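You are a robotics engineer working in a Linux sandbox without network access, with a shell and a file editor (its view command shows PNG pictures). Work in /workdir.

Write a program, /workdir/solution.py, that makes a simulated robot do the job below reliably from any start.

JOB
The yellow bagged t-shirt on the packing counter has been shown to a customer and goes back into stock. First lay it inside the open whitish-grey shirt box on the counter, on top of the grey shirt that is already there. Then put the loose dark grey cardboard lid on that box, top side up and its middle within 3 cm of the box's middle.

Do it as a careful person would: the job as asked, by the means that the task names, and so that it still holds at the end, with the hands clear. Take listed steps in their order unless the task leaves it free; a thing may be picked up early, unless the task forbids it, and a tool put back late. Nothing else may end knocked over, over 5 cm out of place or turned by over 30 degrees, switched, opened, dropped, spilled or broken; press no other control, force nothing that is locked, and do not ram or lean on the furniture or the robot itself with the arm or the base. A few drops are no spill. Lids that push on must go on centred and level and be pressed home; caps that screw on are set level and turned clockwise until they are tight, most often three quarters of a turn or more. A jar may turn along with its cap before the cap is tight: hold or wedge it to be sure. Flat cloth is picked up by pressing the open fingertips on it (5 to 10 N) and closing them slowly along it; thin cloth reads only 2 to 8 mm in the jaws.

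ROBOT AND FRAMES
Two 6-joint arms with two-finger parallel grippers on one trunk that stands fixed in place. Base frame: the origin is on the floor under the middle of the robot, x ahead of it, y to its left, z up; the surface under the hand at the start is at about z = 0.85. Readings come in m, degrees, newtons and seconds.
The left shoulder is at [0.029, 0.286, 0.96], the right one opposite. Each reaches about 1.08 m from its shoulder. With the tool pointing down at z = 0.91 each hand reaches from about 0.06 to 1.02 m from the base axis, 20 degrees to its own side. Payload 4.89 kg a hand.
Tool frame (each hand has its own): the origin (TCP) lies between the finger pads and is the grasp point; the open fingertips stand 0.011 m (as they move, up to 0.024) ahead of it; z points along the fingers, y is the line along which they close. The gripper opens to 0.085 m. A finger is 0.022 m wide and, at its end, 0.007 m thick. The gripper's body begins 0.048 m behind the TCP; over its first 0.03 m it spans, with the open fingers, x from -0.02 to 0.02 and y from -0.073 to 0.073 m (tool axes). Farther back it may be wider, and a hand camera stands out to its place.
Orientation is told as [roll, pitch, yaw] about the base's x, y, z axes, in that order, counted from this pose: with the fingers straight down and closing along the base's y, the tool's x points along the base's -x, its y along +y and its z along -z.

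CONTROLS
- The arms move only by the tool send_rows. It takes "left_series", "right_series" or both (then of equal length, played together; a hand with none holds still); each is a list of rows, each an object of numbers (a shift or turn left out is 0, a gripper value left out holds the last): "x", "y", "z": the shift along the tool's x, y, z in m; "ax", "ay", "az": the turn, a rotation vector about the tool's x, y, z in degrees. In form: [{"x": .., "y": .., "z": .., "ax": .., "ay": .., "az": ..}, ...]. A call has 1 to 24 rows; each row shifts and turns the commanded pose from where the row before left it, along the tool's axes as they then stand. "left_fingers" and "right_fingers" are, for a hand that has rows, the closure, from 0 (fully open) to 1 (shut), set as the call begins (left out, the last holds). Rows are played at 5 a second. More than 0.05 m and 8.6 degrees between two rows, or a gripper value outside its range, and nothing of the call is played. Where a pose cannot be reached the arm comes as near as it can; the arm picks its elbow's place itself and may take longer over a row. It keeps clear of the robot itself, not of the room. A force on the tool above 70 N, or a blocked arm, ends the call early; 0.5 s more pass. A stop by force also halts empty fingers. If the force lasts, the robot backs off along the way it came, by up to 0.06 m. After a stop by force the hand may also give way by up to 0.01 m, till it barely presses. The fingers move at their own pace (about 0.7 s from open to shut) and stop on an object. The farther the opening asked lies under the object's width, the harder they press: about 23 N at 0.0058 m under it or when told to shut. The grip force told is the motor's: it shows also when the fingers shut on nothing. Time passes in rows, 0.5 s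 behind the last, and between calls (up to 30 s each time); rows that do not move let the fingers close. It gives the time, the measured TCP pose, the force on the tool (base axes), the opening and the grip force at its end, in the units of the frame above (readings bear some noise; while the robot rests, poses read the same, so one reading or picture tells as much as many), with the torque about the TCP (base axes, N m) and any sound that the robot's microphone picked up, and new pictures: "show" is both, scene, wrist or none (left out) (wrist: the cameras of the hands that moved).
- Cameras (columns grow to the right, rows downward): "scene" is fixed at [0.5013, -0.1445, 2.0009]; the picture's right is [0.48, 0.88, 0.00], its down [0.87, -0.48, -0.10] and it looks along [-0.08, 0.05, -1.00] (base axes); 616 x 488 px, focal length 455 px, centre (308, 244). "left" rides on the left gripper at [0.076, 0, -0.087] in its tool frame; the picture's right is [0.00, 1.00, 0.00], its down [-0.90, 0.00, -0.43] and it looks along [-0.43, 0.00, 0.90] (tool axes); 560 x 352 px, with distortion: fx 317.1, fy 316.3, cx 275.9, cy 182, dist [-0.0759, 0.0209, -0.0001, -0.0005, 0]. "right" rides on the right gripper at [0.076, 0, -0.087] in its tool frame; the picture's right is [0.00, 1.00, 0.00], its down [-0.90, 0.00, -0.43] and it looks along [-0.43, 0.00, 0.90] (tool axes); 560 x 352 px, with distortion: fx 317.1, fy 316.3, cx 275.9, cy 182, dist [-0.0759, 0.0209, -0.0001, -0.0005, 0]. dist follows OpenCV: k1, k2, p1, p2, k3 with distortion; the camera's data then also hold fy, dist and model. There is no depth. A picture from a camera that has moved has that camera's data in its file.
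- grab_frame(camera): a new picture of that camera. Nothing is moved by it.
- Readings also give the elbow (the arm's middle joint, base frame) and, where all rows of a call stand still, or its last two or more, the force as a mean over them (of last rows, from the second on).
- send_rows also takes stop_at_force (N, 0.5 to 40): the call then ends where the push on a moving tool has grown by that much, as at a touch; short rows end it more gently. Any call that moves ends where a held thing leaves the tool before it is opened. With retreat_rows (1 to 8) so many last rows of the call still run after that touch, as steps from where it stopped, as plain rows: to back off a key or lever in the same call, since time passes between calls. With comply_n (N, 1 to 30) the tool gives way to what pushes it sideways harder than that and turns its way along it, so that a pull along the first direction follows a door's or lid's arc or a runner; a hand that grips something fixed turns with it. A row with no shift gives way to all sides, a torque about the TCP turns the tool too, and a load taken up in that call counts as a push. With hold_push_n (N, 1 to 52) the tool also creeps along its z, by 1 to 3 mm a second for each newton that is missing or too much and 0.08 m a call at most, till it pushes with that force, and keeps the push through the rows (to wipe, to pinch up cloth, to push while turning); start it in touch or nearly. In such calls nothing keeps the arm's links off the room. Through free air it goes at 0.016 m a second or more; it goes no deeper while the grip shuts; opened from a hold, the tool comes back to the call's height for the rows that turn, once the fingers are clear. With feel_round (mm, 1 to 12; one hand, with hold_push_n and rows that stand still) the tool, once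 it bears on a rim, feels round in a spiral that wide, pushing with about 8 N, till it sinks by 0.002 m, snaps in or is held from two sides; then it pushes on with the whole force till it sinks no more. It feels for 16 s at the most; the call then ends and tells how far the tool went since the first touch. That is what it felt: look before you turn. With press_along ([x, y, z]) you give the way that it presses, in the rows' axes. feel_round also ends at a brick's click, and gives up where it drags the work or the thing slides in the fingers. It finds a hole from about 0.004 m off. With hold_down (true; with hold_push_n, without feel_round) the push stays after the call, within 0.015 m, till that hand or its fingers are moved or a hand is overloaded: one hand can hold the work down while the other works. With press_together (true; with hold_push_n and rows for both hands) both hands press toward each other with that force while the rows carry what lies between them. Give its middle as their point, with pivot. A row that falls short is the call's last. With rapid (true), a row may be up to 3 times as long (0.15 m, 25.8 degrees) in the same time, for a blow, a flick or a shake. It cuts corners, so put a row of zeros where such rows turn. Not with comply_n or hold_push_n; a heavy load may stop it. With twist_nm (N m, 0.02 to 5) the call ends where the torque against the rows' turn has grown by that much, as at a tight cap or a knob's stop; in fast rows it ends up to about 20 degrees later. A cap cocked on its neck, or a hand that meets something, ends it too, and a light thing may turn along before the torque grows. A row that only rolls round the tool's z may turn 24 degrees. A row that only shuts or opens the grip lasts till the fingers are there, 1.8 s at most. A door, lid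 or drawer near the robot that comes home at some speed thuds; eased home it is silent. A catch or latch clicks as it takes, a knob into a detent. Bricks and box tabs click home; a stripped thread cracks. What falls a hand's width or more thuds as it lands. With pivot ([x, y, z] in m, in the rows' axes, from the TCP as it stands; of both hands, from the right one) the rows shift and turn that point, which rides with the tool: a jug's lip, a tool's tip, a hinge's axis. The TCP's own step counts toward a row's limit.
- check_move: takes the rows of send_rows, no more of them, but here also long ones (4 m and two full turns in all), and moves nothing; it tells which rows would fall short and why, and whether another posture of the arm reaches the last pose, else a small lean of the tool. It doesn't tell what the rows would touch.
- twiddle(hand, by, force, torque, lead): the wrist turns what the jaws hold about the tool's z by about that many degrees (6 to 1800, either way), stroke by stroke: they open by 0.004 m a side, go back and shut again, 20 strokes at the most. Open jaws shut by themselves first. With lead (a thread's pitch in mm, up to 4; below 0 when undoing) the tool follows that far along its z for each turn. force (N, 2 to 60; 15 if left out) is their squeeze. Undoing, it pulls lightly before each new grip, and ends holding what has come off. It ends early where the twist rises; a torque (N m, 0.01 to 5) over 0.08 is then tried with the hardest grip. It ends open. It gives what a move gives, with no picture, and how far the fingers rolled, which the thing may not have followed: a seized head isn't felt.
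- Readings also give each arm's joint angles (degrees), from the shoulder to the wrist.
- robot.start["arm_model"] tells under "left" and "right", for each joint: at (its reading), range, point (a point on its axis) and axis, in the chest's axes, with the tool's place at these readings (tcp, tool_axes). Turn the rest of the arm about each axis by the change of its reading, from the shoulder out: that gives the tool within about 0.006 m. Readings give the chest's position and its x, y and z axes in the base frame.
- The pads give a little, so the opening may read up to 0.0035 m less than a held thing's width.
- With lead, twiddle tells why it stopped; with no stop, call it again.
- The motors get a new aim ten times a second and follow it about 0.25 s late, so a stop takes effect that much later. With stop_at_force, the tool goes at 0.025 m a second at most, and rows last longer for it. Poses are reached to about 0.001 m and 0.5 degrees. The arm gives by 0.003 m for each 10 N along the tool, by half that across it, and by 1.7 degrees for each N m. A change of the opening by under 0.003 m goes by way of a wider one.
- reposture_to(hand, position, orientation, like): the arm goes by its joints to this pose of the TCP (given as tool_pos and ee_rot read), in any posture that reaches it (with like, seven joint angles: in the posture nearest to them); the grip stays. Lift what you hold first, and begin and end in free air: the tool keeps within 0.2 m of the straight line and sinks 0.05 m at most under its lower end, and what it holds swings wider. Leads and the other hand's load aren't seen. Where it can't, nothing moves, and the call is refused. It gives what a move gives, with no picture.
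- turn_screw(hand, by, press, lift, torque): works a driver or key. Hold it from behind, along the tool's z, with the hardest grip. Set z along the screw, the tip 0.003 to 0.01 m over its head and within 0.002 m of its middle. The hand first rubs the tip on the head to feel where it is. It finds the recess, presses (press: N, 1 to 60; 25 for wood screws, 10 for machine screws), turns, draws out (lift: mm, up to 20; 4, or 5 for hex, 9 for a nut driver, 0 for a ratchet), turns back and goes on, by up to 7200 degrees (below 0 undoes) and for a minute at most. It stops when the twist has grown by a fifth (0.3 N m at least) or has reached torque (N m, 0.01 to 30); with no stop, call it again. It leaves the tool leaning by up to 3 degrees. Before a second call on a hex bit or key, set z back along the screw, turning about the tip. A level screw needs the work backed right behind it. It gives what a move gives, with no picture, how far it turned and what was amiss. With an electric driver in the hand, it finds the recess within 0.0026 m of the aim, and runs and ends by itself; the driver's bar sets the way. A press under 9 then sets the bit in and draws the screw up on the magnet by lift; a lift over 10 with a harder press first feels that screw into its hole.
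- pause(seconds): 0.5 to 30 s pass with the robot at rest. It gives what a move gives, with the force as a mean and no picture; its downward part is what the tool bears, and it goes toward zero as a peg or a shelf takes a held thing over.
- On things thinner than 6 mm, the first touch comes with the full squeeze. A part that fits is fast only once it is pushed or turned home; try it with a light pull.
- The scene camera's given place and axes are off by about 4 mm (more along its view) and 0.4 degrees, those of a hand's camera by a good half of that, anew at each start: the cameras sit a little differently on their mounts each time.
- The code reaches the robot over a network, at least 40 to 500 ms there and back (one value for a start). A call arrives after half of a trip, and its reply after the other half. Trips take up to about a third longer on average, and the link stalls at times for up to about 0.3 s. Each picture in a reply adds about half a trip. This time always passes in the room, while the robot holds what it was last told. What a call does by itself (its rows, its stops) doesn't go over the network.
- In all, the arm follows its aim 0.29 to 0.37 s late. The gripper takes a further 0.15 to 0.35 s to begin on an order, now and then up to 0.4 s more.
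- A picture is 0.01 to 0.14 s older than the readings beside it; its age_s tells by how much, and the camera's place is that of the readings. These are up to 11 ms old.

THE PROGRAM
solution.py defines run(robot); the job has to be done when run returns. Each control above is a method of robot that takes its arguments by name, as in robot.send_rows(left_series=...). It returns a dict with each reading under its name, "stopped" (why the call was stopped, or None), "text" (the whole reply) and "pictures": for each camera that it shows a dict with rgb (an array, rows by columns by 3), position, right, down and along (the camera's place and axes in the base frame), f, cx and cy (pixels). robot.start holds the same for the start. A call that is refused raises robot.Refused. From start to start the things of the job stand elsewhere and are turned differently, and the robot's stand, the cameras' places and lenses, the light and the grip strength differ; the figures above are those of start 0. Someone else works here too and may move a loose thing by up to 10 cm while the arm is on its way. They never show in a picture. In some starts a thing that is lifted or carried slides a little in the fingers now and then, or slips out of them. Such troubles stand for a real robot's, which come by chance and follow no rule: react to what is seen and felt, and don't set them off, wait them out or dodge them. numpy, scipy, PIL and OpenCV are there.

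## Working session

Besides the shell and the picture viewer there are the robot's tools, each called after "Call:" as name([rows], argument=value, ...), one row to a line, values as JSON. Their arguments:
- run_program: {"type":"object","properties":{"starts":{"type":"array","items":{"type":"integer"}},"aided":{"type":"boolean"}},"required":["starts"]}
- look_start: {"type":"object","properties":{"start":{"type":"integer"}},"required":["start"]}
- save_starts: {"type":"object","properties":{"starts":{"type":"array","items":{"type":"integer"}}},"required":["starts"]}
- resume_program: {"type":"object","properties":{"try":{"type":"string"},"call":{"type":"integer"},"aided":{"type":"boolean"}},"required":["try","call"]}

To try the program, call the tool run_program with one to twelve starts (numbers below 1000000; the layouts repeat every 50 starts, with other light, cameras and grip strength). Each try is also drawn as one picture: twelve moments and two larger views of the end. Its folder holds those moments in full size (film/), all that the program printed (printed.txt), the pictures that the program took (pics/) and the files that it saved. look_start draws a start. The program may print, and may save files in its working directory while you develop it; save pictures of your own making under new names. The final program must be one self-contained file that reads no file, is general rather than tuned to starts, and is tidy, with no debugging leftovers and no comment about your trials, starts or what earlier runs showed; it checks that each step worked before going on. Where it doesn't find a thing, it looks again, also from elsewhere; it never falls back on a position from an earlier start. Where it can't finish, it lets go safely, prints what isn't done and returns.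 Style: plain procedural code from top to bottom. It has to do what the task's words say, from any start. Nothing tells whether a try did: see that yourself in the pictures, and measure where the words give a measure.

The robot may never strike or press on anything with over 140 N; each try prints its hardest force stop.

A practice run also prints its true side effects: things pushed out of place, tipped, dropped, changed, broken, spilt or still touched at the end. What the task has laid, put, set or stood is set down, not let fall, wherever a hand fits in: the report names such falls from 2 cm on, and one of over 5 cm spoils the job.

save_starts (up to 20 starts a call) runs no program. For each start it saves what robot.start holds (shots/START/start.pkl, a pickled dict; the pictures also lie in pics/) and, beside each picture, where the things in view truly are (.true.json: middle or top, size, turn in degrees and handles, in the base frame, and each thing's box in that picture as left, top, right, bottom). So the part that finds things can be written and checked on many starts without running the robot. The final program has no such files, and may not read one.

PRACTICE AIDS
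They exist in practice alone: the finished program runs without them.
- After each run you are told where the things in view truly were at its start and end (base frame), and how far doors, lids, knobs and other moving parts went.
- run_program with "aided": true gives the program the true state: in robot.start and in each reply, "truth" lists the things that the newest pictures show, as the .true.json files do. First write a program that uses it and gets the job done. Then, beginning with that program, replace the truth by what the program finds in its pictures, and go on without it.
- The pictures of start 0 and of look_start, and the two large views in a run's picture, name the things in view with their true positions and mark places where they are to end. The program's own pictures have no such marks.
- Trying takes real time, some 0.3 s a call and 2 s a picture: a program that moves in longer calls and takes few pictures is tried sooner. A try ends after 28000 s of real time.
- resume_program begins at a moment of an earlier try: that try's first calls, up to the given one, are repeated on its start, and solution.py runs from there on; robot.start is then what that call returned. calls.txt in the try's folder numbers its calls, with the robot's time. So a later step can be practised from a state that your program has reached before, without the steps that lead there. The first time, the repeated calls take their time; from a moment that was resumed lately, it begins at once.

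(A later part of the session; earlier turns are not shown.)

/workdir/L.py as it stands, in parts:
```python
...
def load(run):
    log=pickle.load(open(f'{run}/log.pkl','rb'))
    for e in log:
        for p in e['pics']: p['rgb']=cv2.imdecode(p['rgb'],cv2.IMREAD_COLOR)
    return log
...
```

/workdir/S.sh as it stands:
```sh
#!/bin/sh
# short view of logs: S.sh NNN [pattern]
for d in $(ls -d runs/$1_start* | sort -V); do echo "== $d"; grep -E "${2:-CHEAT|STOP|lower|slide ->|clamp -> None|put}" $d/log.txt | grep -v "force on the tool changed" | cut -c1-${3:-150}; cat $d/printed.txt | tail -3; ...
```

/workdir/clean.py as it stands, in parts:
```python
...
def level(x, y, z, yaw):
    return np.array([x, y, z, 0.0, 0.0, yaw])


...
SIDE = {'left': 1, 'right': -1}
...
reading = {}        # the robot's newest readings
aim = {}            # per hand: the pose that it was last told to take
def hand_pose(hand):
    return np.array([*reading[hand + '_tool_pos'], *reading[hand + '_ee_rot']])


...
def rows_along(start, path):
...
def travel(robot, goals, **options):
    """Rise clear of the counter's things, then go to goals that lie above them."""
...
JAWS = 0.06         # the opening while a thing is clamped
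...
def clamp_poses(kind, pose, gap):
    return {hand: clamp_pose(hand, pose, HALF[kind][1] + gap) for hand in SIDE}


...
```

Call:
run_program(starts=[0,5,7,10,13,26,32,39], aided=true)

```text
start 0: the program ran to its end; ended at 335 s after 157 calls; force stops 0; side effects: none; picture: runs/015_start0/film.png
truly, at the start (base frame, m): bagged t-shirt middle [0.451, 0.286, 0.863], turned 89.0 degrees; dark-lidded Brindleshaw shirt box top [0.442, -0.024, 0.853], turned -2.0 degrees; dark-lidded Brindleshaw shirt box lid middle [0.53, -0.37, 0.908], turned 90.0 degrees; dark-lidded Brindleshaw shirt box middle [0.442, -0.024, 0.892], turned -2.0 degrees; lid middle [0.85, 0.15, 1.06], turned -90.0 degrees; bagged t-shirt middle [0.442, -0.024, 0.867], turned -2.0 degrees; water bottle middle [0.85, 0.15, 0.956], turned -90.0 degrees; cash box key middle [0.706, -0.509, 0.886], turned to 0.0 degrees (shut 0.0, open 90.0); cash box lid middle [0.791, -0.51, 0.913], turned to -0.0 degrees (shut 0.0, open 105.0); tumbler middle [0.85, 0.27, 0.896], turned -90.0 degrees; ink pad middle [0.81, -0.215, 0.858], turned -90.0 degrees
truly, at the end (base frame, m): dark-lidded Brindleshaw shirt box lid middle [0.442, -0.022, 0.92], turned 177.0 degrees; dark-lidded Brindleshaw shirt box middle [0.442, -0.023, 0.892], turned -2.0 degrees; handkerchief middle [0.529, 0.632, 0.863]; tabletop ironing board middle [0.53, 0.63, 0.856], turned 90.0 degrees
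truly, parts that move: cash box key turns from 0 (shut) to 90 (open) degrees: 0 at the start, 0 to 0 on the way, 0 at the end; cash box lid turns from 0 (shut) to 105 (open) degrees: -0 at the start, -0 to -0 on the way, -0 at the end; shop scale tare button slides from 0 (shut) to 2 (open) mm: -0 at the start, -0 to -0 on the way, -0 at the end

start 5: the program ran to its end; ended at 316 s after 155 calls; force stops 0; side effects: none; picture: runs/015_start5/film.png
truly, at the start (base frame, m): bagged t-shirt middle [0.605, 0.229, 0.863], turned 86.0 degrees; dark-lidded Brindleshaw shirt box top [0.611, 0.0, 0.853], turned 90.0 degrees; dark-lidded Brindleshaw shirt box lid middle [0.53, -0.32, 0.908], turned 90.0 degrees; dark-lidded Brindleshaw shirt box middle [0.611, 0.0, 0.892], turned 90.0 degrees; water bottle middle [0.85, 0.2, 0.956], turned -90.0 degrees; bagged t-shirt middle [0.611, 0.0, 0.867], turned 90.0 degrees; tumbler middle [0.85, 0.32, 0.896], turned -90.0 degrees; pen pot middle [0.86, 0.46, 0.899], turned -90.0 degrees; cash box key middle [0.706, -0.459, 0.886], turned to 0.0 degrees (shut 0.0, open 90.0); tape dispenser middle [0.86, -0.02, 0.886], turned -90.0 degrees
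truly, at the end (base frame, m): dark-lidded Brindleshaw shirt box lid middle [0.612, 0.0, 0.92], turned 90.0 degrees; dark-lidded Brindleshaw shirt box middle [0.611, 0.0, 0.892], turned 90.0 degrees; shop scale tare button middle [0.506, -0.86, 0.914], slid to -0.0 (shut 0.0, open 0.002); handkerchief middle [0.529, 0.682, 0.863]; tabletop ironing board middle [0.53, 0.68, 0.856], turned 90.0 degrees
truly, parts that move: cash box key turns from 0 (shut) to 90 (open) degrees: 0 at the start, 0 to 0 on the way, 0 at the end; cash box lid turns from 0 (shut) to 105 (open) degrees: -0 at the start, -0 to -0 on the way, -0 at the end; top packing counter drawer slides from 0 (shut) to 488 (open) mm: 0 at the start, 0 to 0 on the way, 0 at the end; shop scale tare button slides from 0 (shut) to 2 (open) mm: -0 at the start, -0 to -0 on the way, -0 at the end

start 7: the program ran to its end; ended at 320 s after 160 calls; force stops 0; side effects: none; picture: runs/015_start7/film.png
truly, at the start (base frame, m): bagged t-shirt middle [0.613, 0.308, 0.863], turned -175.0 degrees; dark-lidded Brindleshaw shirt box top [0.468, -0.052, 0.853], turned 90.0 degrees; dark-lidded Brindleshaw shirt box lid middle [0.53, -0.32, 0.908], turned 90.0 degrees; dark-lidded Brindleshaw shirt box middle [0.468, -0.052, 0.892], turned 90.0 degrees; lid middle [0.85, 0.2, 1.06], turned -90.0 degrees; bagged t-shirt middle [0.468, -0.052, 0.867], turned 90.0 degrees; water bottle middle [0.85, 0.2, 0.956], turned -90.0 degrees; ink pad middle [0.739, -0.22, 0.858], turned -90.0 degrees; cash box key middle [0.706, -0.459, 0.886], turned to 0.0 degrees (shut 0.0, open 90.0); cash box lid middle [0.791, -0.46, 0.913], turned to -0.0 degrees (shut 0.0, open 105.0); tumbler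 middle [0.85, 0.32, 0.896], turned -90.0 degrees
truly, at the end (base frame, m): dark-lidded Brindleshaw shirt box lid middle [0.469, -0.053, 0.92], turned 90.0 degrees; dark-lidded Brindleshaw shirt box middle [0.468, -0.052, 0.892], turned 90.0 degrees; shop scale tare button middle [0.506, -0.86, 0.914], slid to -0.0 (shut 0.0, open 0.002); handkerchief middle [0.529, 0.682, 0.863]; tabletop ironing board middle [0.53, 0.68, 0.856], turned 90.0 degrees
truly, parts that move: cash box key turns from 0 (shut) to 90 (open) degrees: 0 at the start, 0 to 0 on the way, 0 at the end; cash box lid turns from 0 (shut) to 105 (open) degrees: -0 at the start, -0 to -0 on the way, -0 at the end; top packing counter drawer slides from 0 (shut) to 488 (open) mm: 0 at the start, 0 to 0 on the way, 0 at the end; shop scale tare button slides from 0 (shut) to 2 (open) mm: -0 at the start, -0 to -0 on the way, -0 at the end

start 10: the program ran to its end; ended at 430 s after 149 calls; force stops 0; side effects: bagged tee was dropped, not set down; bagged t-shirt was let fall 8 cm into its place; picture: runs/015_start10/film.png
truly, at the start (base frame, m): bagged t-shirt middle [0.654, 0.299, 0.863], turned -5.0 degrees; dark-lidded Brindleshaw shirt box top [0.523, -0.02, 0.853], turned 79.0 degrees; dark-lidded Brindleshaw shirt box lid middle [0.53, -0.32, 0.908], turned 90.0 degrees; dark-lidded Brindleshaw shirt box middle [0.523, -0.02, 0.892], turned 79.0 degrees; black-marked Brivenn t-shirt carton middle [0.53, -0.32, 0.886], turned 90.0 degrees; bagged t-shirt middle [0.523, -0.02, 0.867], turned 79.0 degrees; cash box key middle [0.706, -0.459, 0.886], turned to 0.0 degrees (shut 0.0, open 90.0); lid middle [0.85, 0.2, 1.06], turned -90.0 degrees;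 cash box lid middle [0.791, -0.46, 0.913], turned to -0.0 degrees (shut 0.0, open 105.0)
truly, at the end (base frame, m): bagged t-shirt middle [0.467, 0.222, 0.913], turned 23.0 degrees; dark-lidded Brindleshaw shirt box top [0.523, -0.02, 0.853], turned 79.0 degrees; dark-lidded Brindleshaw shirt box lid middle [0.53, -0.32, 0.908], turned 90.0 degrees; dark-lidded Brindleshaw shirt box middle [0.523, -0.02, 0.892], turned 79.0 degrees; black-marked Brivenn t-shirt carton middle [0.53, -0.32, 0.886], turned 90.0 degrees; cash box key middle [0.706, -0.459, 0.886], turned to 0.0 degrees (shut 0.0, open 90.0); cash box lid middle [0.791, -0.46, 0.913], turned to -0.0 degrees (shut 0.0, open 105.0); handkerchief middle [0.529, 0.682, 0.863]; tabletop ironing board middle [0.53, 0.68, 0.856], turned 90.0 degrees
truly, parts that move: cash box key turns from 0 (shut) to 90 (open) degrees: 0 at the start, 0 to 0 on the way, 0 at the end; cash box lid turns from 0 (shut) to 105 (open) degrees: -0 at the start, -0 to -0 on the way, -0 at the end
shirt not in

start 13: the program ran to its end; ended at 302 s after 136 calls; force stops 0; side effects: none; picture: runs/015_start13/film.png
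truly, at the start (base frame, m): bagged t-shirt middle [0.57, 0.306, 0.863], turned 90.0 degrees; dark-lidded Brindleshaw shirt box top [0.605, -0.014, 0.853], turned -84.0 degrees; dark-lidded Brindleshaw shirt box lid middle [0.58, -0.37, 0.908], turned 90.0 degrees; dark-lidded Brindleshaw shirt box middle [0.605, -0.014, 0.892], turned -84.0 degrees; black-marked Brivenn t-shirt carton middle [0.58, -0.37, 0.886], turned 90.0 degrees; bagged t-shirt middle [0.605, -0.014, 0.867], turned -84.0 degrees; lid middle [0.9, 0.15, 1.06], turned -90.0 degrees; ink pad middle [0.86, -0.244, 0.858], turned -90.0 degrees; cash box key middle [0.756, -0.509, 0.886], turned to 0.0 degrees (shut 0.0, open 90.0); water bottle middle [0.9, 0.15, 0.956], turned -90.0 degrees; cash box lid middle [0.841, -0.51, 0.913], turned to -0.0 degrees (shut 0.0, open 105.0)
truly, at the end (base frame, m): dark-lidded Brindleshaw shirt box lid middle [0.605, -0.015, 0.92], turned 96.0 degrees; dark-lidded Brindleshaw shirt box middle [0.605, -0.015, 0.892], turned -84.0 degrees
truly, parts that move: cash box key turns from 0 (shut) to 90 (open) degrees: 0 at the start, 0 to 0 on the way, 0 at the end; cash box lid turns from 0 (shut) to 105 (open) degrees: -0 at the start, -0 to -0 on the way, -0 at the end; top packing counter drawer slides from 0 (shut) to 488 (open) mm: 0 at the start, 0 to 0 on the way, 0 at the end

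start 26: the program ran to its end; ended at 348 s after 157 calls; force stops 0; side effects: none; picture: runs/015_start26/film.png
truly, at the start (base frame, m): bagged t-shirt middle [0.643, 0.273, 0.863], turned 152.0 degrees; dark-lidded Brindleshaw shirt box top [0.58, -0.039, 0.853], turned 90.0 degrees; dark-lidded Brindleshaw shirt box lid middle [0.53, -0.32, 0.908], turned 90.0 degrees; dark-lidded Brindleshaw shirt box middle [0.58, -0.039, 0.892], turned 90.0 degrees; lid middle [0.85, 0.2, 1.06], turned -90.0 degrees; water bottle middle [0.85, 0.2, 0.956], turned -90.0 degrees; tumbler middle [0.85, 0.32, 0.896], turned -90.0 degrees; bagged t-shirt middle [0.58, -0.039, 0.867], turned 90.0 degrees; cash box key middle [0.706, -0.459, 0.886], turned to 0.0 degrees (shut 0.0, open 90.0); pen pot middle [0.86, 0.46, 0.899], turned -90.0 degrees; ink pad middle [0.81, -0.259, 0.858], turned -90.0 degrees; cash box lid middle [0.791, -0.46, 0.913], turned to -0.0 degrees (shut 0.0, open 105.0)
truly, at the end (base frame, m): dark-lidded Brindleshaw shirt box lid middle [0.578, -0.04, 0.92], turned 90.0 degrees; dark-lidded Brindleshaw shirt box middle [0.58, -0.039, 0.892], turned 90.0 degrees; shop scale tare button middle [0.506, -0.86, 0.914], slid to -0.0 (shut 0.0, open 0.002); handkerchief middle [0.529, 0.682, 0.863]; tabletop ironing board middle [0.53, 0.68, 0.856], turned 90.0 degrees
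truly, parts that move: cash box key turns from 0 (shut) to 90 (open) degrees: 0 at the start, 0 to 0 on the way, 0 at the end; cash box lid turns from 0 (shut) to 105 (open) degrees: -0 at the start, -0 to -0 on the way, -0 at the end; top packing counter drawer slides from 0 (shut) to 488 (open) mm: 0 at the start, 0 to 0 on the way, 0 at the end; shop scale tare button slides from 0 (shut) to 2 (open) mm: -0 at the start, -0 to -0 on the way, -0 at the end

start 32: the program ran to its end; ended at 410 s after 163 calls; force stops 0; side effects: none; picture: runs/015_start32/film.png
truly, at the start (base frame, m): bagged t-shirt middle [0.647, 0.19, 0.863], turned 91.0 degrees; dark-lidded Brindleshaw shirt box top [0.618, -0.119, 0.853], turned 90.0 degrees; dark-lidded Brindleshaw shirt box lid middle [0.58, -0.37, 0.908], turned 90.0 degrees; dark-lidded Brindleshaw shirt box middle [0.618, -0.119, 0.892], turned 90.0 degrees; black-marked Brivenn t-shirt carton middle [0.58, -0.37, 0.886], turned 90.0 degrees; bagged t-shirt middle [0.618, -0.119, 0.867], turned 90.0 degrees
truly, at the end (base frame, m): bagged t-shirt middle [0.617, -0.12, 0.893], turned 90.0 degrees; dark-lidded Brindleshaw shirt box lid middle [0.581, -0.381, 0.908], turned 90.0 degrees; dark-lidded Brindleshaw shirt box middle [0.618, -0.12, 0.892], turned 90.0 degrees
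truly, parts that move: cash box key turns from 0 (shut) to 90 (open) degrees: 0 at the start, 0 to 0 on the way, 0 at the end; cash box lid turns from 0 (shut) to 105 (open) degrees: -0 at the start, -0 to -0 on the way, -0 at the end; top packing counter drawer slides from 0 (shut) to 488 (open) mm: 0 at the start, 0 to 0 on the way, 0 at the end

start 39: the program ran to its end; ended at 333 s after 152 calls; force stops 0; side effects: none; picture: runs/015_start39/film.png
truly, at the start (base frame, m): bagged t-shirt middle [0.674, 0.363, 0.863], turned 92.0 degrees; dark-lidded Brindleshaw shirt box top [0.53, 0.012, 0.853], turned 23.0 degrees; dark-lidded Brindleshaw shirt box lid middle [0.58, -0.32, 0.908], turned 90.0 degrees; dark-lidded Brindleshaw shirt box middle [0.53, 0.012, 0.892], turned 23.0 degrees; black-marked Brivenn t-shirt carton middle [0.58, -0.32, 0.886], turned 90.0 degrees; cash box key middle [0.756, -0.459, 0.886], turned to 0.0 degrees (shut 0.0, open 90.0); bagged t-shirt middle [0.53, 0.012, 0.867], turned 23.0 degrees; lid middle [0.9, 0.2, 1.06], turned -90.0 degrees; cash box lid middle [0.841, -0.46, 0.913], turned to -0.0 degrees (shut 0.0, open 105.0); ink pad middle [0.86, -0.164, 0.858], turned -90.0 degrees; cash box middle [0.84, -0.46, 0.88], turned 90.0 degrees
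truly, at the end (base frame, m): dark-lidded Brindleshaw shirt box lid middle [0.528, 0.007, 0.92], turned 23.0 degrees; dark-lidded Brindleshaw shirt box middle [0.529, 0.01, 0.892], turned 23.0 degrees
truly, parts that move: cash box key turns from 0 (shut) to 90 (open) degrees: 0 at the start, 0 to 0 on the way, 0 at the end; cash box lid turns from 0 (shut) to 105 (open) degrees: -0 at the start, -0 to -0 on the way, -0 at the end; top packing counter drawer slides from 0 (shut) to 488 (open) mm: 0 at the start, 0 to 0 on the way, 0 at the end
```

```bash
cd /workdir; ./S.sh 015 'CHEAT|STOP|lower|slide ->|clamp -> None|box -> None' 200; echo; grep -B12 -A6 "look_at_box" runs/015_start10/log.txt | cut -c1-200 | head -40
```

```text
== runs/015_start0
  45.5 CHEAT local box[5.2 -10.4 0.5 | 0.0 0.0 0.5 tilt0]
  74.2 slide -> None F -2.7 7.2 half 0.5173
 122.1 CHEAT local box[4.0 -13.6 0.5 | 0.0 0.0 -1.0 tilt0]
 191.0 lower -> 0.9129537418325766 F 14.4 -2.6 half 0.0877
 242.2 CHEAT local box[4.1 -10.6 0.5 | 0.0 0.0 -1.0 tilt0]
 306.7 lower -> 0.9361228729840126 F 14.9 4.6 half 0.1171
== runs/015_start5
  70.2 slide -> None F -2.5 7.4 half 0.5247
 176.6 lower -> 0.9127720249719465 F 14.4 -0.9 half 0.0877
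 288.4 lower -> 0.9365920828066608 F 12.8 6.2 half 0.1170
== runs/015_start7
   3.8 CHEAT global box[40.0 -12.0 0.5 | 0.0 0.0 0.0 tilt0]
  66.7 clamp -> None F -0.1 0.1 half 0.0963
 148.7 STOP fell short {'left': '0.5847 0.2920 1.0216 -10.8 0.3 -84.6', 'right': '0.4646 0.2819 1.0266 9.8 -0.1 -84.5'} ['left hand out of reach, approached as far as the arm can: row 3 (row 3: the ar
 186.3 lower -> 0.9124910916846694 F 14.2 -1.4 half 0.0876
 293.9 lower -> 0.936298695857195 F 15.7 5.1 half 0.1170
== runs/015_start10
  84.7 slide -> None F -1.6 5.4 half 0.5015
 166.9 STOP fell short {'left': '0.5427 0.2631 0.9673 -9.8 -0.2 -94.9', 'right': '0.4234 0.2747 0.9570 10.7 -0.1 -94.6'} ['right hand out of reach, approached as far as the arm can: row 4 (row 4: the 
 173.7 STOP stopped in row 11 (right hand): the held thing left the tool {'left': '0.5082 0.2173 1.0268 -14.0 0.7 -59.1', 'right': '0.4051 0.1528 1.0241 7.0 0.2 -59.1'} []
 176.9 look_at_box -> None F 4.9 0.2 half 0.0802
 225.7 CHEAT local shirt[10.9 0.8 -10.0 | 0.0 0.0 0.0 tilt17]
 242.9 clamp -> None F 0.1 2.8 half 0.0966
 292.8 CHEAT local shirt[11.4 -0.5 -10.0 | 0.0 0.0 0.0 tilt17]
 308.4 clamp -> None F 0.5 1.0 half 0.0962
 359.1 CHEAT local shirt[11.4 -0.5 -10.0 | 0.0 0.0 0.0 tilt17]
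 376.2 clamp -> None F 0.1 1.6 half 0.0949
 395.2 STOP fell short {'left': '0.4696 0.1698 1.1801 -0.2 17.1 -90.2', 'right': '0.3327 -0.6616 1.2501 -0.1 0.3 -0.2'} []
 429.1 CHEAT local shirt[11.7 1.8 -10.0 | 0.0 0.0 2.5 tilt17]
shirt not in
== runs/015_start13
 141.7 lower -> 0.9128885580743036 F 15.6 -0.2 half 0.0877
 270.0 lower -> 0.9363825651547892 F 16.7 5.5 half 0.1173
== runs/015_start26
  78.4 slide -> None F -1.5 7.2 half 0.5037
 204.4 lower -> 0.9126133137691527 F 13.0 -0.5 half 0.0877
 318.9 lower -> 0.93647575769762 F 15.1 9.7 half 0.1170
== runs/015_start32
 112.8 lower -> 0.9133410616015837 F 12.9 -2.0 half 0.0877
 184.3 slide -> None F -0.2 1.0 half 0.4270
 249.8 slide -> None F 0.6 0.1 half 0.4261
 314.8 slide -> None F -0.5 1.4 half 0.4247
 385.5 slide -> None F -3.3 9.9 half 0.5380
== runs/015_start39
  45.6 CHEAT local box[4.3 5.1 0.5 | 0.0 0.0 1.0 tilt0]
  74.4 slide -> None F 0.0 6.7 half 0.5452
 191.6 lower -> 0.9131025246507128 F 14.1 -1.3 half 0.0878
 243.1 CHEAT local box[4.2 10.4 0.5 | 0.0 0.0 1.0 tilt0]
 304.2 lower -> 0.9359373752891526 F 16.2 7.2 half 0.1172

 162.8     . 0.4841 0.2683 0.8677 -0.0 0.0 -94.7 F 6.6 -2.3 half 0.0878 dz -0.1 [1.4 0.7 0.7] [-3.8  1.7  1.1]
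 164.5     . 0.4837 0.2684 0.8676 0.1 0.0 -95.0 F 14.1 0.6 half 0.0879 dz 0.3 [4.2 0.2 0.7] [-7.5  2.5  0.7]
 164.5 clamp -> 0.0002 0.0000 0.0080 -0.0 0.0 0.3 F 14.1 0.6 half 0.0879
 166.9     . 0.4832 0.2688 0.9382 3.5 0.0 -95.3 F 18.8 -1.3 half 0.0876 dz 10.7 [0. 0. 0.] [0. 0. 0.]
 166.9 STOP fell short {'left': '0.5427 0.2631 0.9673 -9.8 -0.2 -94.9', 'right': '0.4234 0.2747 0.9570 10.7 -0.1 -94.6'} ['right hand out of reach, approached as far as the arm can: row 4 (row 4: the 
 168.2     . 0.4831 0.2683 0.9382 3.9 0.0 -95.2 F 14.8 -0.4 half 0.0876 dz 12.0 [-1.6 -0.2  0.7] [ 1.7 -0.7 -0.3]
 169.8     . 0.4847 0.2682 0.9823 -0.0 0.0 -94.7 F 12.4 -1.7 half 0.0876 dz -0.0 [-0.6 -0.3  0. ] [ 2.2 -1.4 -0.8]
 170.8     . 0.4847 0.2691 1.0017 0.4 0.0 -94.6 F 13.5 -1.2 half 0.0877 dz 1.1 [0.5 0.9 0.5] [ 3.  -1.  -1.4]
 173.7     . 0.4523 0.1827 1.0012 0.1 0.0 -58.3 F 0.0 -0.9 half 0.0904 dz 0.4 [0. 0. 0.] [0. 0. 0.]
 173.7 STOP stopped in row 11 (right hand): the held thing left the tool {'left': '0.5082 0.2173 1.0268 -14.0 0.7 -59.1', 'right': '0.4051 0.1528 1.0241 7.0 0.2 -59.1'} []
 175.2     . 0.4546 0.1844 1.0025 0.2 0.0 -58.5 F -0.2 -0.2 half 0.0836 dz 0.4 [0.  0.1 1.3] [-1.3  0.1  0.4]
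 176.9     . 0.4538 0.1851 1.0023 0.3 0.0 -58.5 F 4.9 0.2 half 0.0802 dz 0.8 [0.1 1.3 1.4] [-3.1  0.2  0.3]
 176.9 look_at_box -> None F 4.9 0.2 half 0.0802
 176.9 put -> False F 4.9 0.2 half 0.0802
 225.7 CHEAT local shirt[10.9 0.8 -10.0 | 0.0 0.0 0.0 tilt17]
 225.7   fit shirt[-5.3 -0.9 -22.3 | -9.5 -11.4 1.7 tilt17][30 30 27 30] box[-0.2 -0.7 0.1 | 0.0 0.0 0.1 tilt0][16 28 23 30] lid[-0.9 1.0 3.1 | -1.4 -0.1 0.2 tilt0][27 23 30 30]
 225.7 plan_grip -> 0.4621 0.2245 0.9037 0.0 0.0 -64.3 F 1.0 -0.4 half 0.5183
 238.7     . 0.4629 0.2267 0.9954 1.3 0.0 -65.7 F -0.1 -0.8 half 0.0965 dz 4.4 [2.2 0.3 5.4] [-0.4  4.2  1.1]
 242.9     . 0.4621 0.2236 0.9221 0.2 0.0 -66.0 F 0.1 2.8 half 0.0966 dz 0.8 [0. 0. 0.] [0. 0. 0.]
```

```bash
cd /workdir && grep -E "fit|plan_grip|STOP|slide" runs/015_start32/log.txt | sed -n 8,16p | cut -c1-200; grep -B3 -A1 "clamp -> None" runs/015_start7/log.txt | cut -c1-200; cat > t_guard.py <<'EOF'

import re
def run(robot):
    reading.update(robot.start)
    aim.update({hand: hand_pose(hand) for hand in SIDE})
    travel(robot, clamp_poses('shirt',level(0.45,0.1,1.13,0),0.0),opening=JAWS)
    shown=False
    for sign in (-1,1):
      for z in (0.88,1.0):
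        for x in (0.42,0.52,0.62):
            out=[]
            for y in (-0.1,0,0.1,0.2,0.3,0.4):
                yaws=[0,30*sign]+list(sign*np.arange(60,146,4.))
                path=[clamp_poses('shirt',level(x,y,z,a),-0.009) for a in yaws]
                r=robot.check_move(**{h+'_series':rows_along(aim[h],[p[h] for p in path]) for h in SIDE})
                t=r['text'];m=re.findall(r'row (\d+): ([^;)]*)',t)
                if m and not shown: print(t[:500]);shown=True
                if not m: out.append('  ok ');continue
                k,why=min((int(a),b) for a,b in m)
                head=np.degrees(np.arctan2(y+0.42*sign,x-0.06))
                out.append(f"{yaws[k-1]:.0f}{'R' if 'joint' in why else 'G'}({yaws[k-1]-head:.0f})")
            print(sign,z,x,*out)
EOF
cat clean.py t_guard.py > solution.py
```

```text
 165.4 plan_grip -> 0.8264 0.0815 0.8950 0.0 0.0 0.4 F 0.2 -0.5 half 0.5444
 184.3 STOP stopped in row 3 (right hand): the force on the tool changed {'right': '0.6163 -0.1200 0.9298 -0.1 0.3 0.2'} []
 184.3 slide -> None F -0.2 1.0 half 0.4270
 232.0   fit shirt[-0.4 1.3 -10.6 | 0.9 5.3 0.3 tilt0][30 30 30 29] box[0.5 -0.2 0.5 | 0.1 -0.0 -0.1 tilt0][30 30 30 29] lid[-0.5 1.2 3.2 | -0.8 -0.2 -0.1 tilt0][29 23 29 30]
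 232.0 plan_grip -> 0.8266 0.0613 0.8954 0.0 0.0 0.3 F 0.3 0.3 half 0.5438
 249.8 STOP stopped in row 3 (right hand): the force on the tool changed {'right': '0.6161 -0.1177 0.9300 -0.1 -0.3 0.4'} []
 249.8 slide -> None F 0.6 0.1 half 0.4261
 296.1   fit shirt[-0.5 1.4 -11.0 | 0.6 5.3 0.3 tilt0][30 30 30 28] box[0.5 -0.1 0.3 | 0.0 -0.0 -0.1 tilt0][30 30 30 30] lid[-0.6 1.3 3.3 | -0.7 -0.2 -0.2 tilt0][28 22 29 29]
 296.1 plan_grip -> 0.8265 0.0614 0.8950 0.0 0.0 0.3 F 0.5 1.1 half 0.5432
  62.2     . 0.6136 0.3079 0.9604 0.3 0.0 -85.1 F -0.1 -1.0 half 0.0966 dz 1.0 [ 1.  -2.   0.4] [ 0.1  0.3 -0.7]
  66.7     . 0.6138 0.3084 0.8761 -0.4 0.0 -85.7 F -0.1 0.1 half 0.0963 dz -1.2 [0. 0. 0.] [0. 0. 0.]
  66.7 STOP stopped in row 3 (right hand): the force on the tool changed {'left': '0.6838 0.3130 0.8997 -11.1 0.0 -84.3', 'right': '0.5438 0.3037 0.9008 10.9 0.1 -84.5'} []
  66.7 clamp -> None F -0.1 0.1 half 0.0963
  66.7 put -> False F -0.1 0.1 half 0.0963
```

Call:
run_program(starts=[4], aided=true)

```text
start 4: the program ran to its end; ended at 13 s after 74 calls; force stops 0; side effects: none; picture: runs/016_start4/film.png
truly, at the start (base frame, m): bagged t-shirt middle [0.576, 0.265, 0.863], turned 90.0 degrees; dark-lidded Brindleshaw shirt box top [0.653, -0.019, 0.853], turned -100.0 degrees; dark-lidded Brindleshaw shirt box lid middle [0.58, -0.37, 0.908], turned 90.0 degrees; dark-lidded Brindleshaw shirt box middle [0.653, -0.019, 0.892], turned -100.0 degrees; bagged t-shirt middle [0.653, -0.019, 0.867], turned -100.0 degrees; ink pad middle [0.803, -0.27, 0.858], turned -90.0 degrees; cash box key middle [0.756, -0.509, 0.886], turned to 0.0 degrees (shut 0.0, open 90.0); cash box lid middle [0.841, -0.51, 0.913], turned to -0.0 degrees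 (shut 0.0, open 105.0); cash box middle [0.84, -0.51, 0.88], turned 90.0 degrees; water bottle middle [0.9, 0.15, 0.956], turned -90.0 degrees; tumbler middle [0.9, 0.27, 0.896], turned -90.0 degrees
truly, at the end (base frame, m): bagged t-shirt middle [0.576, 0.265, 0.863], turned 90.0 degrees; dark-lidded Brindleshaw shirt box top [0.653, -0.019, 0.853], turned -100.0 degrees; dark-lidded Brindleshaw shirt box lid middle [0.58, -0.37, 0.908], turned 90.0 degrees; dark-lidded Brindleshaw shirt box middle [0.653, -0.019, 0.892], turned -100.0 degrees; bagged t-shirt middle [0.653, -0.019, 0.867], turned -100.0 degrees
truly, parts that move: cash box key turns from 0 (shut) to 90 (open) degrees: 0 at the start, 0 to 0 on the way, 0 at the end; cash box lid turns from 0 (shut) to 105 (open) degrees: -0 at the start, -0 to -0 on the way, -0 at the end
right hand would fall short: row 24 (row 24: joint 6 at its end (1 is at the shoulder); short by 0.005 m and 6.0 degrees; another posture of the arm reaches the last pose)
-1 0.88 0.42 -144R(-89) -136R(-87) -128R(-86) -104G(-73) -88G(-70) -116R(-113)
-1 0.88 0.52 -128G(-79) -140R(-98) -112G(-77) -100G(-74) -112G(-97) -76G(-74)
-1 0.88 0.62 -120G(-77) -112G(-75) -104G(-74) -96G(-75) -108G(-96) -72R(-70)
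-1 1.0 0.42 -144R(-89) -136R(-87) -116G(-74) -104G(-73) -84G(-66) -92G(-89)
-1 1.0 0.52 -124G(-75) -140R(-98) -112G(-77) -96G(-70) -108G(-93) -84R(-82)
-1 1.0 0.62   ok  -116G(-79) -104G(-74) -96G(-75) -88G(-76) 0R(2)
1 0.88 0.42 116G(74) 124G(75) 144R(89) 136G(76)   ok  76R(10)
1 0.88 0.52 112G(77) 120G(78) 128G(79)   ok  92R(35) 60R(-1)
1 0.88 0.62 108G(78) 112G(75) 120G(77) 96R(48) 60R(8) 30R(-26)
1 1.0 0.42 116G(74) 136R(87) 144R(89) 136G(76) 108R(45) 60R(-6)
1 1.0 0.52 108G(73) 120G(78) 128G(79) 132R(79) 68R(11) 30R(-31)
1 1.0 0.62 108G(78) 112G(75) 140G(97) 68R(20) 60R(8) 0R(-56)
```

```bash
cd /workdir && ls && cat mk.sh && cat p1_vision.py
```

```text
L.py
S.sh
clean.py
dbg.py
lib0.py
mk.sh
mont.py
p1_vision.py
p2_motion.py
p3_look.py
p4_task.py
pics
runs
rv.py
shots
solution.py
start0
t2.py
t_guard.py
t_survey.py
tab.py
tcal.py
tplan.py
truth.py
tv.py
vis0.py
#!/bin/sh
cat p1_vision.py p2_motion.py p3_look.py p4_task.py > clean.py
if [ "$1" = clean ]; then cp clean.py solution.py; else cat clean.py dbg.py > solution.py; fi
python3 -m pyflakes clean.py 2>/dev/null; python3 -c "import solution"
"""Lay the yellow bagged t-shirt in the shirt box, then put the lid on the box.

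Shirt and lid are both wider than the jaws, so the two hands clamp them between
them: each hand leans outward and presses one pad on a long side, while its other
finger hovers over the top.  One leaning finger fits between shirt and box wall.

A pose is [x, y, z, roll, pitch, yaw] in m and degrees.  A thing's pose is that of
the middle of its top, with its x along its length and its y across it.
"""
import cv2
import numpy as np
from scipy.ndimage import gaussian_filter1d
from scipy.optimize import least_squares
from scipy.spatial.transform import Rotation

COUNTER = 0.85
HALF = {'shirt': (0.144, 0.088), 'box': (0.1695, 0.1125), 'lid': (0.175, 0.118)}
THICK = {'shirt': 0.026, 'box': 0.085, 'lid': 0.034}
# The outline that a camera sees: half length, half width, height over the top.
OUTLINE = {'shirt': (0.142, 0.086, -0.008), 'box': (0.1675, 0.1105, 0.0), 'lid': (0.171, 0.114, 0.0)}

USUAL_TOP = {'shirt': 0.885, 'box': 0.935, 'lid': 0.93}

mounts = {}     # per camera: shift (m) and turn (rad) against its given place


# ---------------------------------------------------------------- geometry

def axes(pose):
    return Rotation.from_euler('xyz', pose[3:], degrees=True).as_matrix()


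def to_world(pose, points):
    return np.asarray(points) @ axes(pose).T + pose[:3]


def to_local(pose, points):
    return (np.asarray(points) - pose[:3]) @ axes(pose)


def compose(frame, local):
    turn = Rotation.from_matrix(axes(frame) @ axes(local))
    return np.array([*to_world(frame, local[:3]), *turn.as_euler('xyz', degrees=True)])


def relative(frame, pose):
    turn = Rotation.from_matrix(axes(frame).T @ axes(pose))
    return np.array([*to_local(frame, pose[:3]), *turn.as_euler('xyz', degrees=True)])


def level(x, y, z, yaw):
    return np.array([x, y, z, 0.0, 0.0, yaw])


def raised(pose, height):
    return pose + [0, 0, height, 0, 0, 0]


def at_height(pose, z):
    return raised(pose, z - pose[2])


def distance_to(kind, pose, points):
    """How far points lie outside a thing, seen from above (below 0: inside)."""
    beyond = np.abs(to_local(pose, points)[..., :2]) - HALF[kind]
    return np.linalg.norm(np.maximum(beyond, 0), axis=-1) + np.minimum(beyond.max(-1), 0)


def wrap(angle, period=180.0):
    return (angle + period / 2) % period - period / 2


def apart(a, b):
    """How far the ends of a thing are shifted between two poses, seen from above."""
    return np.hypot(*(a[:2] - b[:2])) + 0.15 * abs(np.radians(wrap(a[5] - b[5])))


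# ---------------------------------------------------------------- pictures

def camera(pic, mount=None):
    mount = mounts[pic['name']] if mount is None else mount
    frame = np.column_stack([pic['right'], pic['down'], pic['along']])
    return pic['position'] + frame @ mount[:3], frame @ Rotation.from_rotvec(mount[3:]).as_matrix()


def sample(pic, points):
    """Colours of a 2-d array of points in the room, and which of them are in view."""
    place, frame = camera(pic)
    ray = (points - place) @ frame
    depth = np.maximum(ray[..., 2], 1e-3)
    x, y = ray[..., 0] / depth, ray[..., 1] / depth
    r2 = x * x + y * y
    k1, k2, p1, p2, k3 = pic.get('dist', np.zeros(5))
    gain = 1 + r2 * (k1 + r2 * (k2 + r2 * k3))
    col = pic['cx'] + pic['f'] * (x * gain + 2 * p1 * x * y + p2 * (r2 + 2 * x * x))
    row = pic['cy'] + pic.get('fy', pic['f']) * (y * gain + 2 * p2 * x * y + p1 * (r2 + 2 * y * y))
    rows, cols = pic['rgb'].shape[:2]
    seen = (r2 < 2) & (col > 1) & (col < cols - 2) & (row > 1) & (row < rows - 2)
    if pic['name'] != 'scene':
        # The hand's own fingers fill the lower part of the picture, outside their opening.
        seen &= (y < 0.13) | (np.abs(x) < (pic['opening'] / 2 - 0.002) / 0.12)
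    col, row = np.where(seen, col, 0), np.where(seen, row, 0)
    rgb = cv2.remap(pic['rgb'].astype(np.float32), col.astype(np.float32), row.astype(np.float32),
                    cv2.INTER_LINEAR)
    return rgb, seen


def yellowness(rgb):
    return (np.minimum(rgb[..., 0], rgb[..., 1]) - rgb[..., 2]) / (rgb.max(-1) + 10)


def whiteness(pic, rgb):
    """Each colour channel as a share of that of the bare counter, the brightest wide surface."""
    pixels = pic['rgb'][::4, ::4].reshape(-1, 3).astype(np.float32)
    light = pixels.min(1)
    low, high = np.percentile(light, [80, 96])
    return rgb / np.maximum(np.median(pixels[(light >= low) & (light <= high)], axis=0), 1)


def edge_channels(kind, rgb):
    """What changes across the outline of this kind of thing."""
    if kind == 'shirt':
        return yellowness(rgb)[..., None]
    return np.sqrt(rgb / 255) * 1.2


def grid(centre, span, cell, z):
    steps = np.arange(-round(span / cell), round(span / cell) + 1) * cell
    x, y = np.meshgrid(centre[0] + steps, centre[1] + steps, indexing='ij')
    return np.stack([x, y, np.full_like(x, z)], -1)


def evidence(kind, pic, points):
    """Maps over the points: edge steps along x and y, the colour of the thing's face, red print."""
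    rgb, seen = sample(pic, points)
    seen = cv2.erode(seen.astype(np.uint8), np.ones((5, 5), np.uint8)).astype(np.float32)
    channels = cv2.GaussianBlur(edge_channels(kind, rgb), (0, 0), 0.7).reshape(*seen.shape, -1)
    gx, gy = np.gradient(channels, axis=(0, 1))
    share = whiteness(pic, rgb)
    if kind == 'shirt':
        face = yellowness(rgb) > 0.35
    elif kind == 'lid':
        face = (share.max(-1) < 0.52) & (np.ptp(share, axis=-1) < 0.16)
    else:
        face = share.min(-1) < 0.8
    red = share[..., 0] > 1.35 * share[..., 1:].max(-1) + 0.05
    return [m * seen for m in ((gx * gx).sum(-1), (gy * gy).sum(-1), (gx * gy).sum(-1), face, red)]


def search(kind, pics, centre, span, z, yaws, cell=0.003):
    """The level pose near centre whose outline and face match best, and its score (0 to 1)."""
    length, width, lift = OUTLINE[kind]
    points = grid(centre, span + 0.23, cell, z + lift)
    maps = [evidence(kind, pic, points) for pic in pics]
    face, red = (np.max([m[i] for m in maps], axis=0) for i in (3, 4))
    size = len(points)
    mid = size // 2
    a, b, rim = round(length / cell), round(width / cell), round(0.02 / cell)
    near = np.hypot(*(np.indices((size, size)) - mid)) * cell <= span

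    def mean(layer, half_rows, half_cols):
        return np.maximum(cv2.blur(layer, (2 * half_cols + 1, 2 * half_rows + 1)), 0)

    best = (None, -1.0)
    for yaw in yaws:
        c, s = float(np.cos(np.radians(yaw))), float(np.sin(np.radians(yaw)))
        ends = sides = 0
        for xx, yy, xy, *_ in maps:
            along = np.sqrt(np.maximum(c * c * xx + s * s * yy + 2 * c * s * xy, 0))
            across = np.sqrt(np.maximum(s * s * xx + c * c * yy - 2 * c * s * xy, 0))
            ends, sides = np.maximum(ends, along - 2 * across), np.maximum(sides, across - 2 * along)
        turn = cv2.getRotationMatrix2D((mid, mid), -yaw, 1)
        ends, sides, colour, stripe = (cv2.warpAffine(layer.astype(np.float32), turn, (size, size))
                                       for layer in (ends / (ends + 0.04), sides / (sides + 0.04), face, red))
        busy = mean(ends + sides, a // 2, b // 2)
        ends = np.sqrt(cv2.dilate(mean(ends, 0, b), np.ones((2, 1), np.uint8)))
        sides = np.sqrt(cv2.dilate(mean(sides, a, 0), np.ones((1, 2), np.uint8)))
        outline = (np.roll(ends, a, 0) + np.roll(ends, 1 - a, 0) + np.roll(sides, b, 1) + np.roll(sides, 1 - b, 1)) / 4
        inside = mean(colour, a, b)
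        spilt = mean(colour, a + rim, b + rim) * (a + rim) * (b + rim) / (a * b) - inside
        # Both bagged shirts bear a red stripe, which tells the box from the lid.
        printed = np.minimum(mean(stripe, a, b) / 0.003, 1)
        match = {'shirt': inside - 2 * spilt, 'box': 0.6 * inside - spilt + 0.4 * printed,
                 'lid': inside - 0.5 * spilt - 0.4 * printed}[kind]
        score = near * (0.6 * outline + 0.4 * match - 0.3 * busy)
        i, j = np.unravel_index(score.argmax(), score.shape)
        if score[i, j] > best[1]:
            u, v = (i - mid) * cell, (j - mid) * cell
            best = (np.array([centre[0] + c * u - s * v, centre[1] + s * u + c * v, z, 0, 0, yaw]), float(score[i, j]))
    return best


def edge_points(kind, pose, pic, reach, cover=None):
    """The edges within reach of the expected outline, as rays from the camera.

    cover = (kind, pose) names a thing that may hide a part of the outline.
    """
    *half, lift = OUTLINE[kind]
    place, frame = camera(pic)
    pixel = max(np.linalg.norm(pose[:3] - place) / pic['f'], 0.0005)
    steps = np.arange(-round(reach / pixel * 2) - 5, round(reach / pixel * 2) + 6) * pixel / 2
    side = np.repeat(np.arange(4), 30)
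    axis, sign = side // 2, 1 - 2 * (side % 2)
    normal, tangent = np.eye(3)[axis] * sign[:, None], np.eye(3)[1 - axis]
    run = np.tile(np.linspace(-0.92, 0.92, 30), 4) * np.take(half, 1 - axis)
    base = normal * np.take(half, axis)[:, None] + tangent * run[:, None] + [0, 0, lift]
    lines = base[:, None] + normal[:, None] * steps[:, None]
    looks = [sample(pic, to_world(pose, lines + tangent[:, None] * shift)) for shift in np.linspace(-0.003, 0.003, 5)]
    seen = np.all([ok.all(1) for _, ok in looks], axis=0)
    if cover:
        eye, target = to_local(cover[1], place), to_local(cover[1], to_world(pose, base))
        for z in (0, -THICK[cover[0]]):
            hit = eye + (target - eye) * ((z - eye[2]) / (target[:, 2:] - eye[2]))
            seen &= np.any(np.abs(hit[:, :2]) > np.add(HALF[cover[0]], 0.002), axis=1)
    slope = gaussian_filter1d(edge_channels(kind, np.mean([rgb for rgb, _ in looks], axis=0)), 1.4, axis=1, order=1)
    strength = 2 * (-slope[..., 0] if kind == 'shirt' else np.linalg.norm(slope, axis=-1))
    peak = (strength > np.roll(strength, 1, 1)) & (strength >= np.roll(strength, -1, 1)) & (np.abs(steps) <= reach)
    rank = peak * strength * np.exp(-0.5 * (steps / reach) ** 2)
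    n, k = np.arange(len(side)), np.clip(rank.argmax(1), 1, len(steps) - 2)
    before, top, after = strength[n, k - 1], strength[n, k], strength[n, k + 1]
    offset = steps[k] + pixel / 4 * (before - after) / np.minimum(before - 2 * top + after, -1e-9)
    good = seen & (rank[n, k] > 0.015)
    rays = (to_world(pose, base + normal * offset[:, None]) - place) @ frame
    return {'kind': kind, 'pic': pic, 'rays': rays[good], 'side': side[good], 'pixel': pixel,
            'in_view': np.bincount(side[seen], minlength=4)}


def misfit(edges, pose, mount=None):
    """How far each edge point lies outside the outline of a thing at this pose (m)."""
    *half, lift = OUTLINE[edges['kind']]
    place, frame = camera(edges['pic'], mount)
    eye, rays = to_local(pose, place), edges['rays'] @ frame.T @ axes(pose)
    hits = eye + rays * ((lift - eye[2]) / rays[:, 2:])
    axis, sign = edges['side'] // 2, 1 - 2 * (edges['side'] % 2)
    return sign * hits[np.arange(len(hits)), axis] - np.take(half, axis)


def tolerance(edges):
    return np.hypot(0.6 * edges['pixel'], 0.0012 if edges['kind'] == 'shirt' else 0.0004)


def weighed(edges, pose, mount, reach):
    """Misfits in units of their tolerance, with those of stray edges flattened."""
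    spread = tolerance(edges)
    scale = max(spread, reach / 4)
    r = misfit(edges, pose, mount) / scale
    return r / np.sqrt(1 + r * r / 2) * scale / spread


def fit(things, spreads, pics, cameras=(), cover=None):
    """Fit the things' poses, and the mounts of the cameras named, to the edges in the pictures.

    Gives the poses and, for each side of each thing, the most edge points that agree in a picture.
    """
    keys = [*things, *cameras]
    prior = np.array([*things.values()] + [np.zeros(6) for _ in cameras])
    spread = np.array([spreads[key] for key in keys])

    def unpack(x):
        return {**mounts, **dict(zip(keys, prior + x.reshape(-1, 6) * spread))}

    def residuals(x):
        now = unpack(x)
        return np.concatenate([x] + [weighed(e, now[e['kind']], now[e['pic']['name']], reach) for e in found])

    x, now = np.zeros(prior.size), things
    for reach in (0.012, 0.007, 0.004, 0.003):
        found = [edge_points(kind, now[kind], pic, reach, cover) for kind in things for pic in pics]
        x = least_squares(residuals, x, max_nfev=12).x
        now = unpack(x)
        mounts.update({name: now[name] for name in cameras})
    agree = {kind: np.zeros(4, int) for kind in things}
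    for e in found:
        close = np.abs(misfit(e, now[e['kind']])) < tolerance(e) * 2
        agree[e['kind']] = np.maximum(agree[e['kind']], np.bincount(e['side'][close], minlength=4))
    return {kind: now[kind] for kind in things}, agree
```

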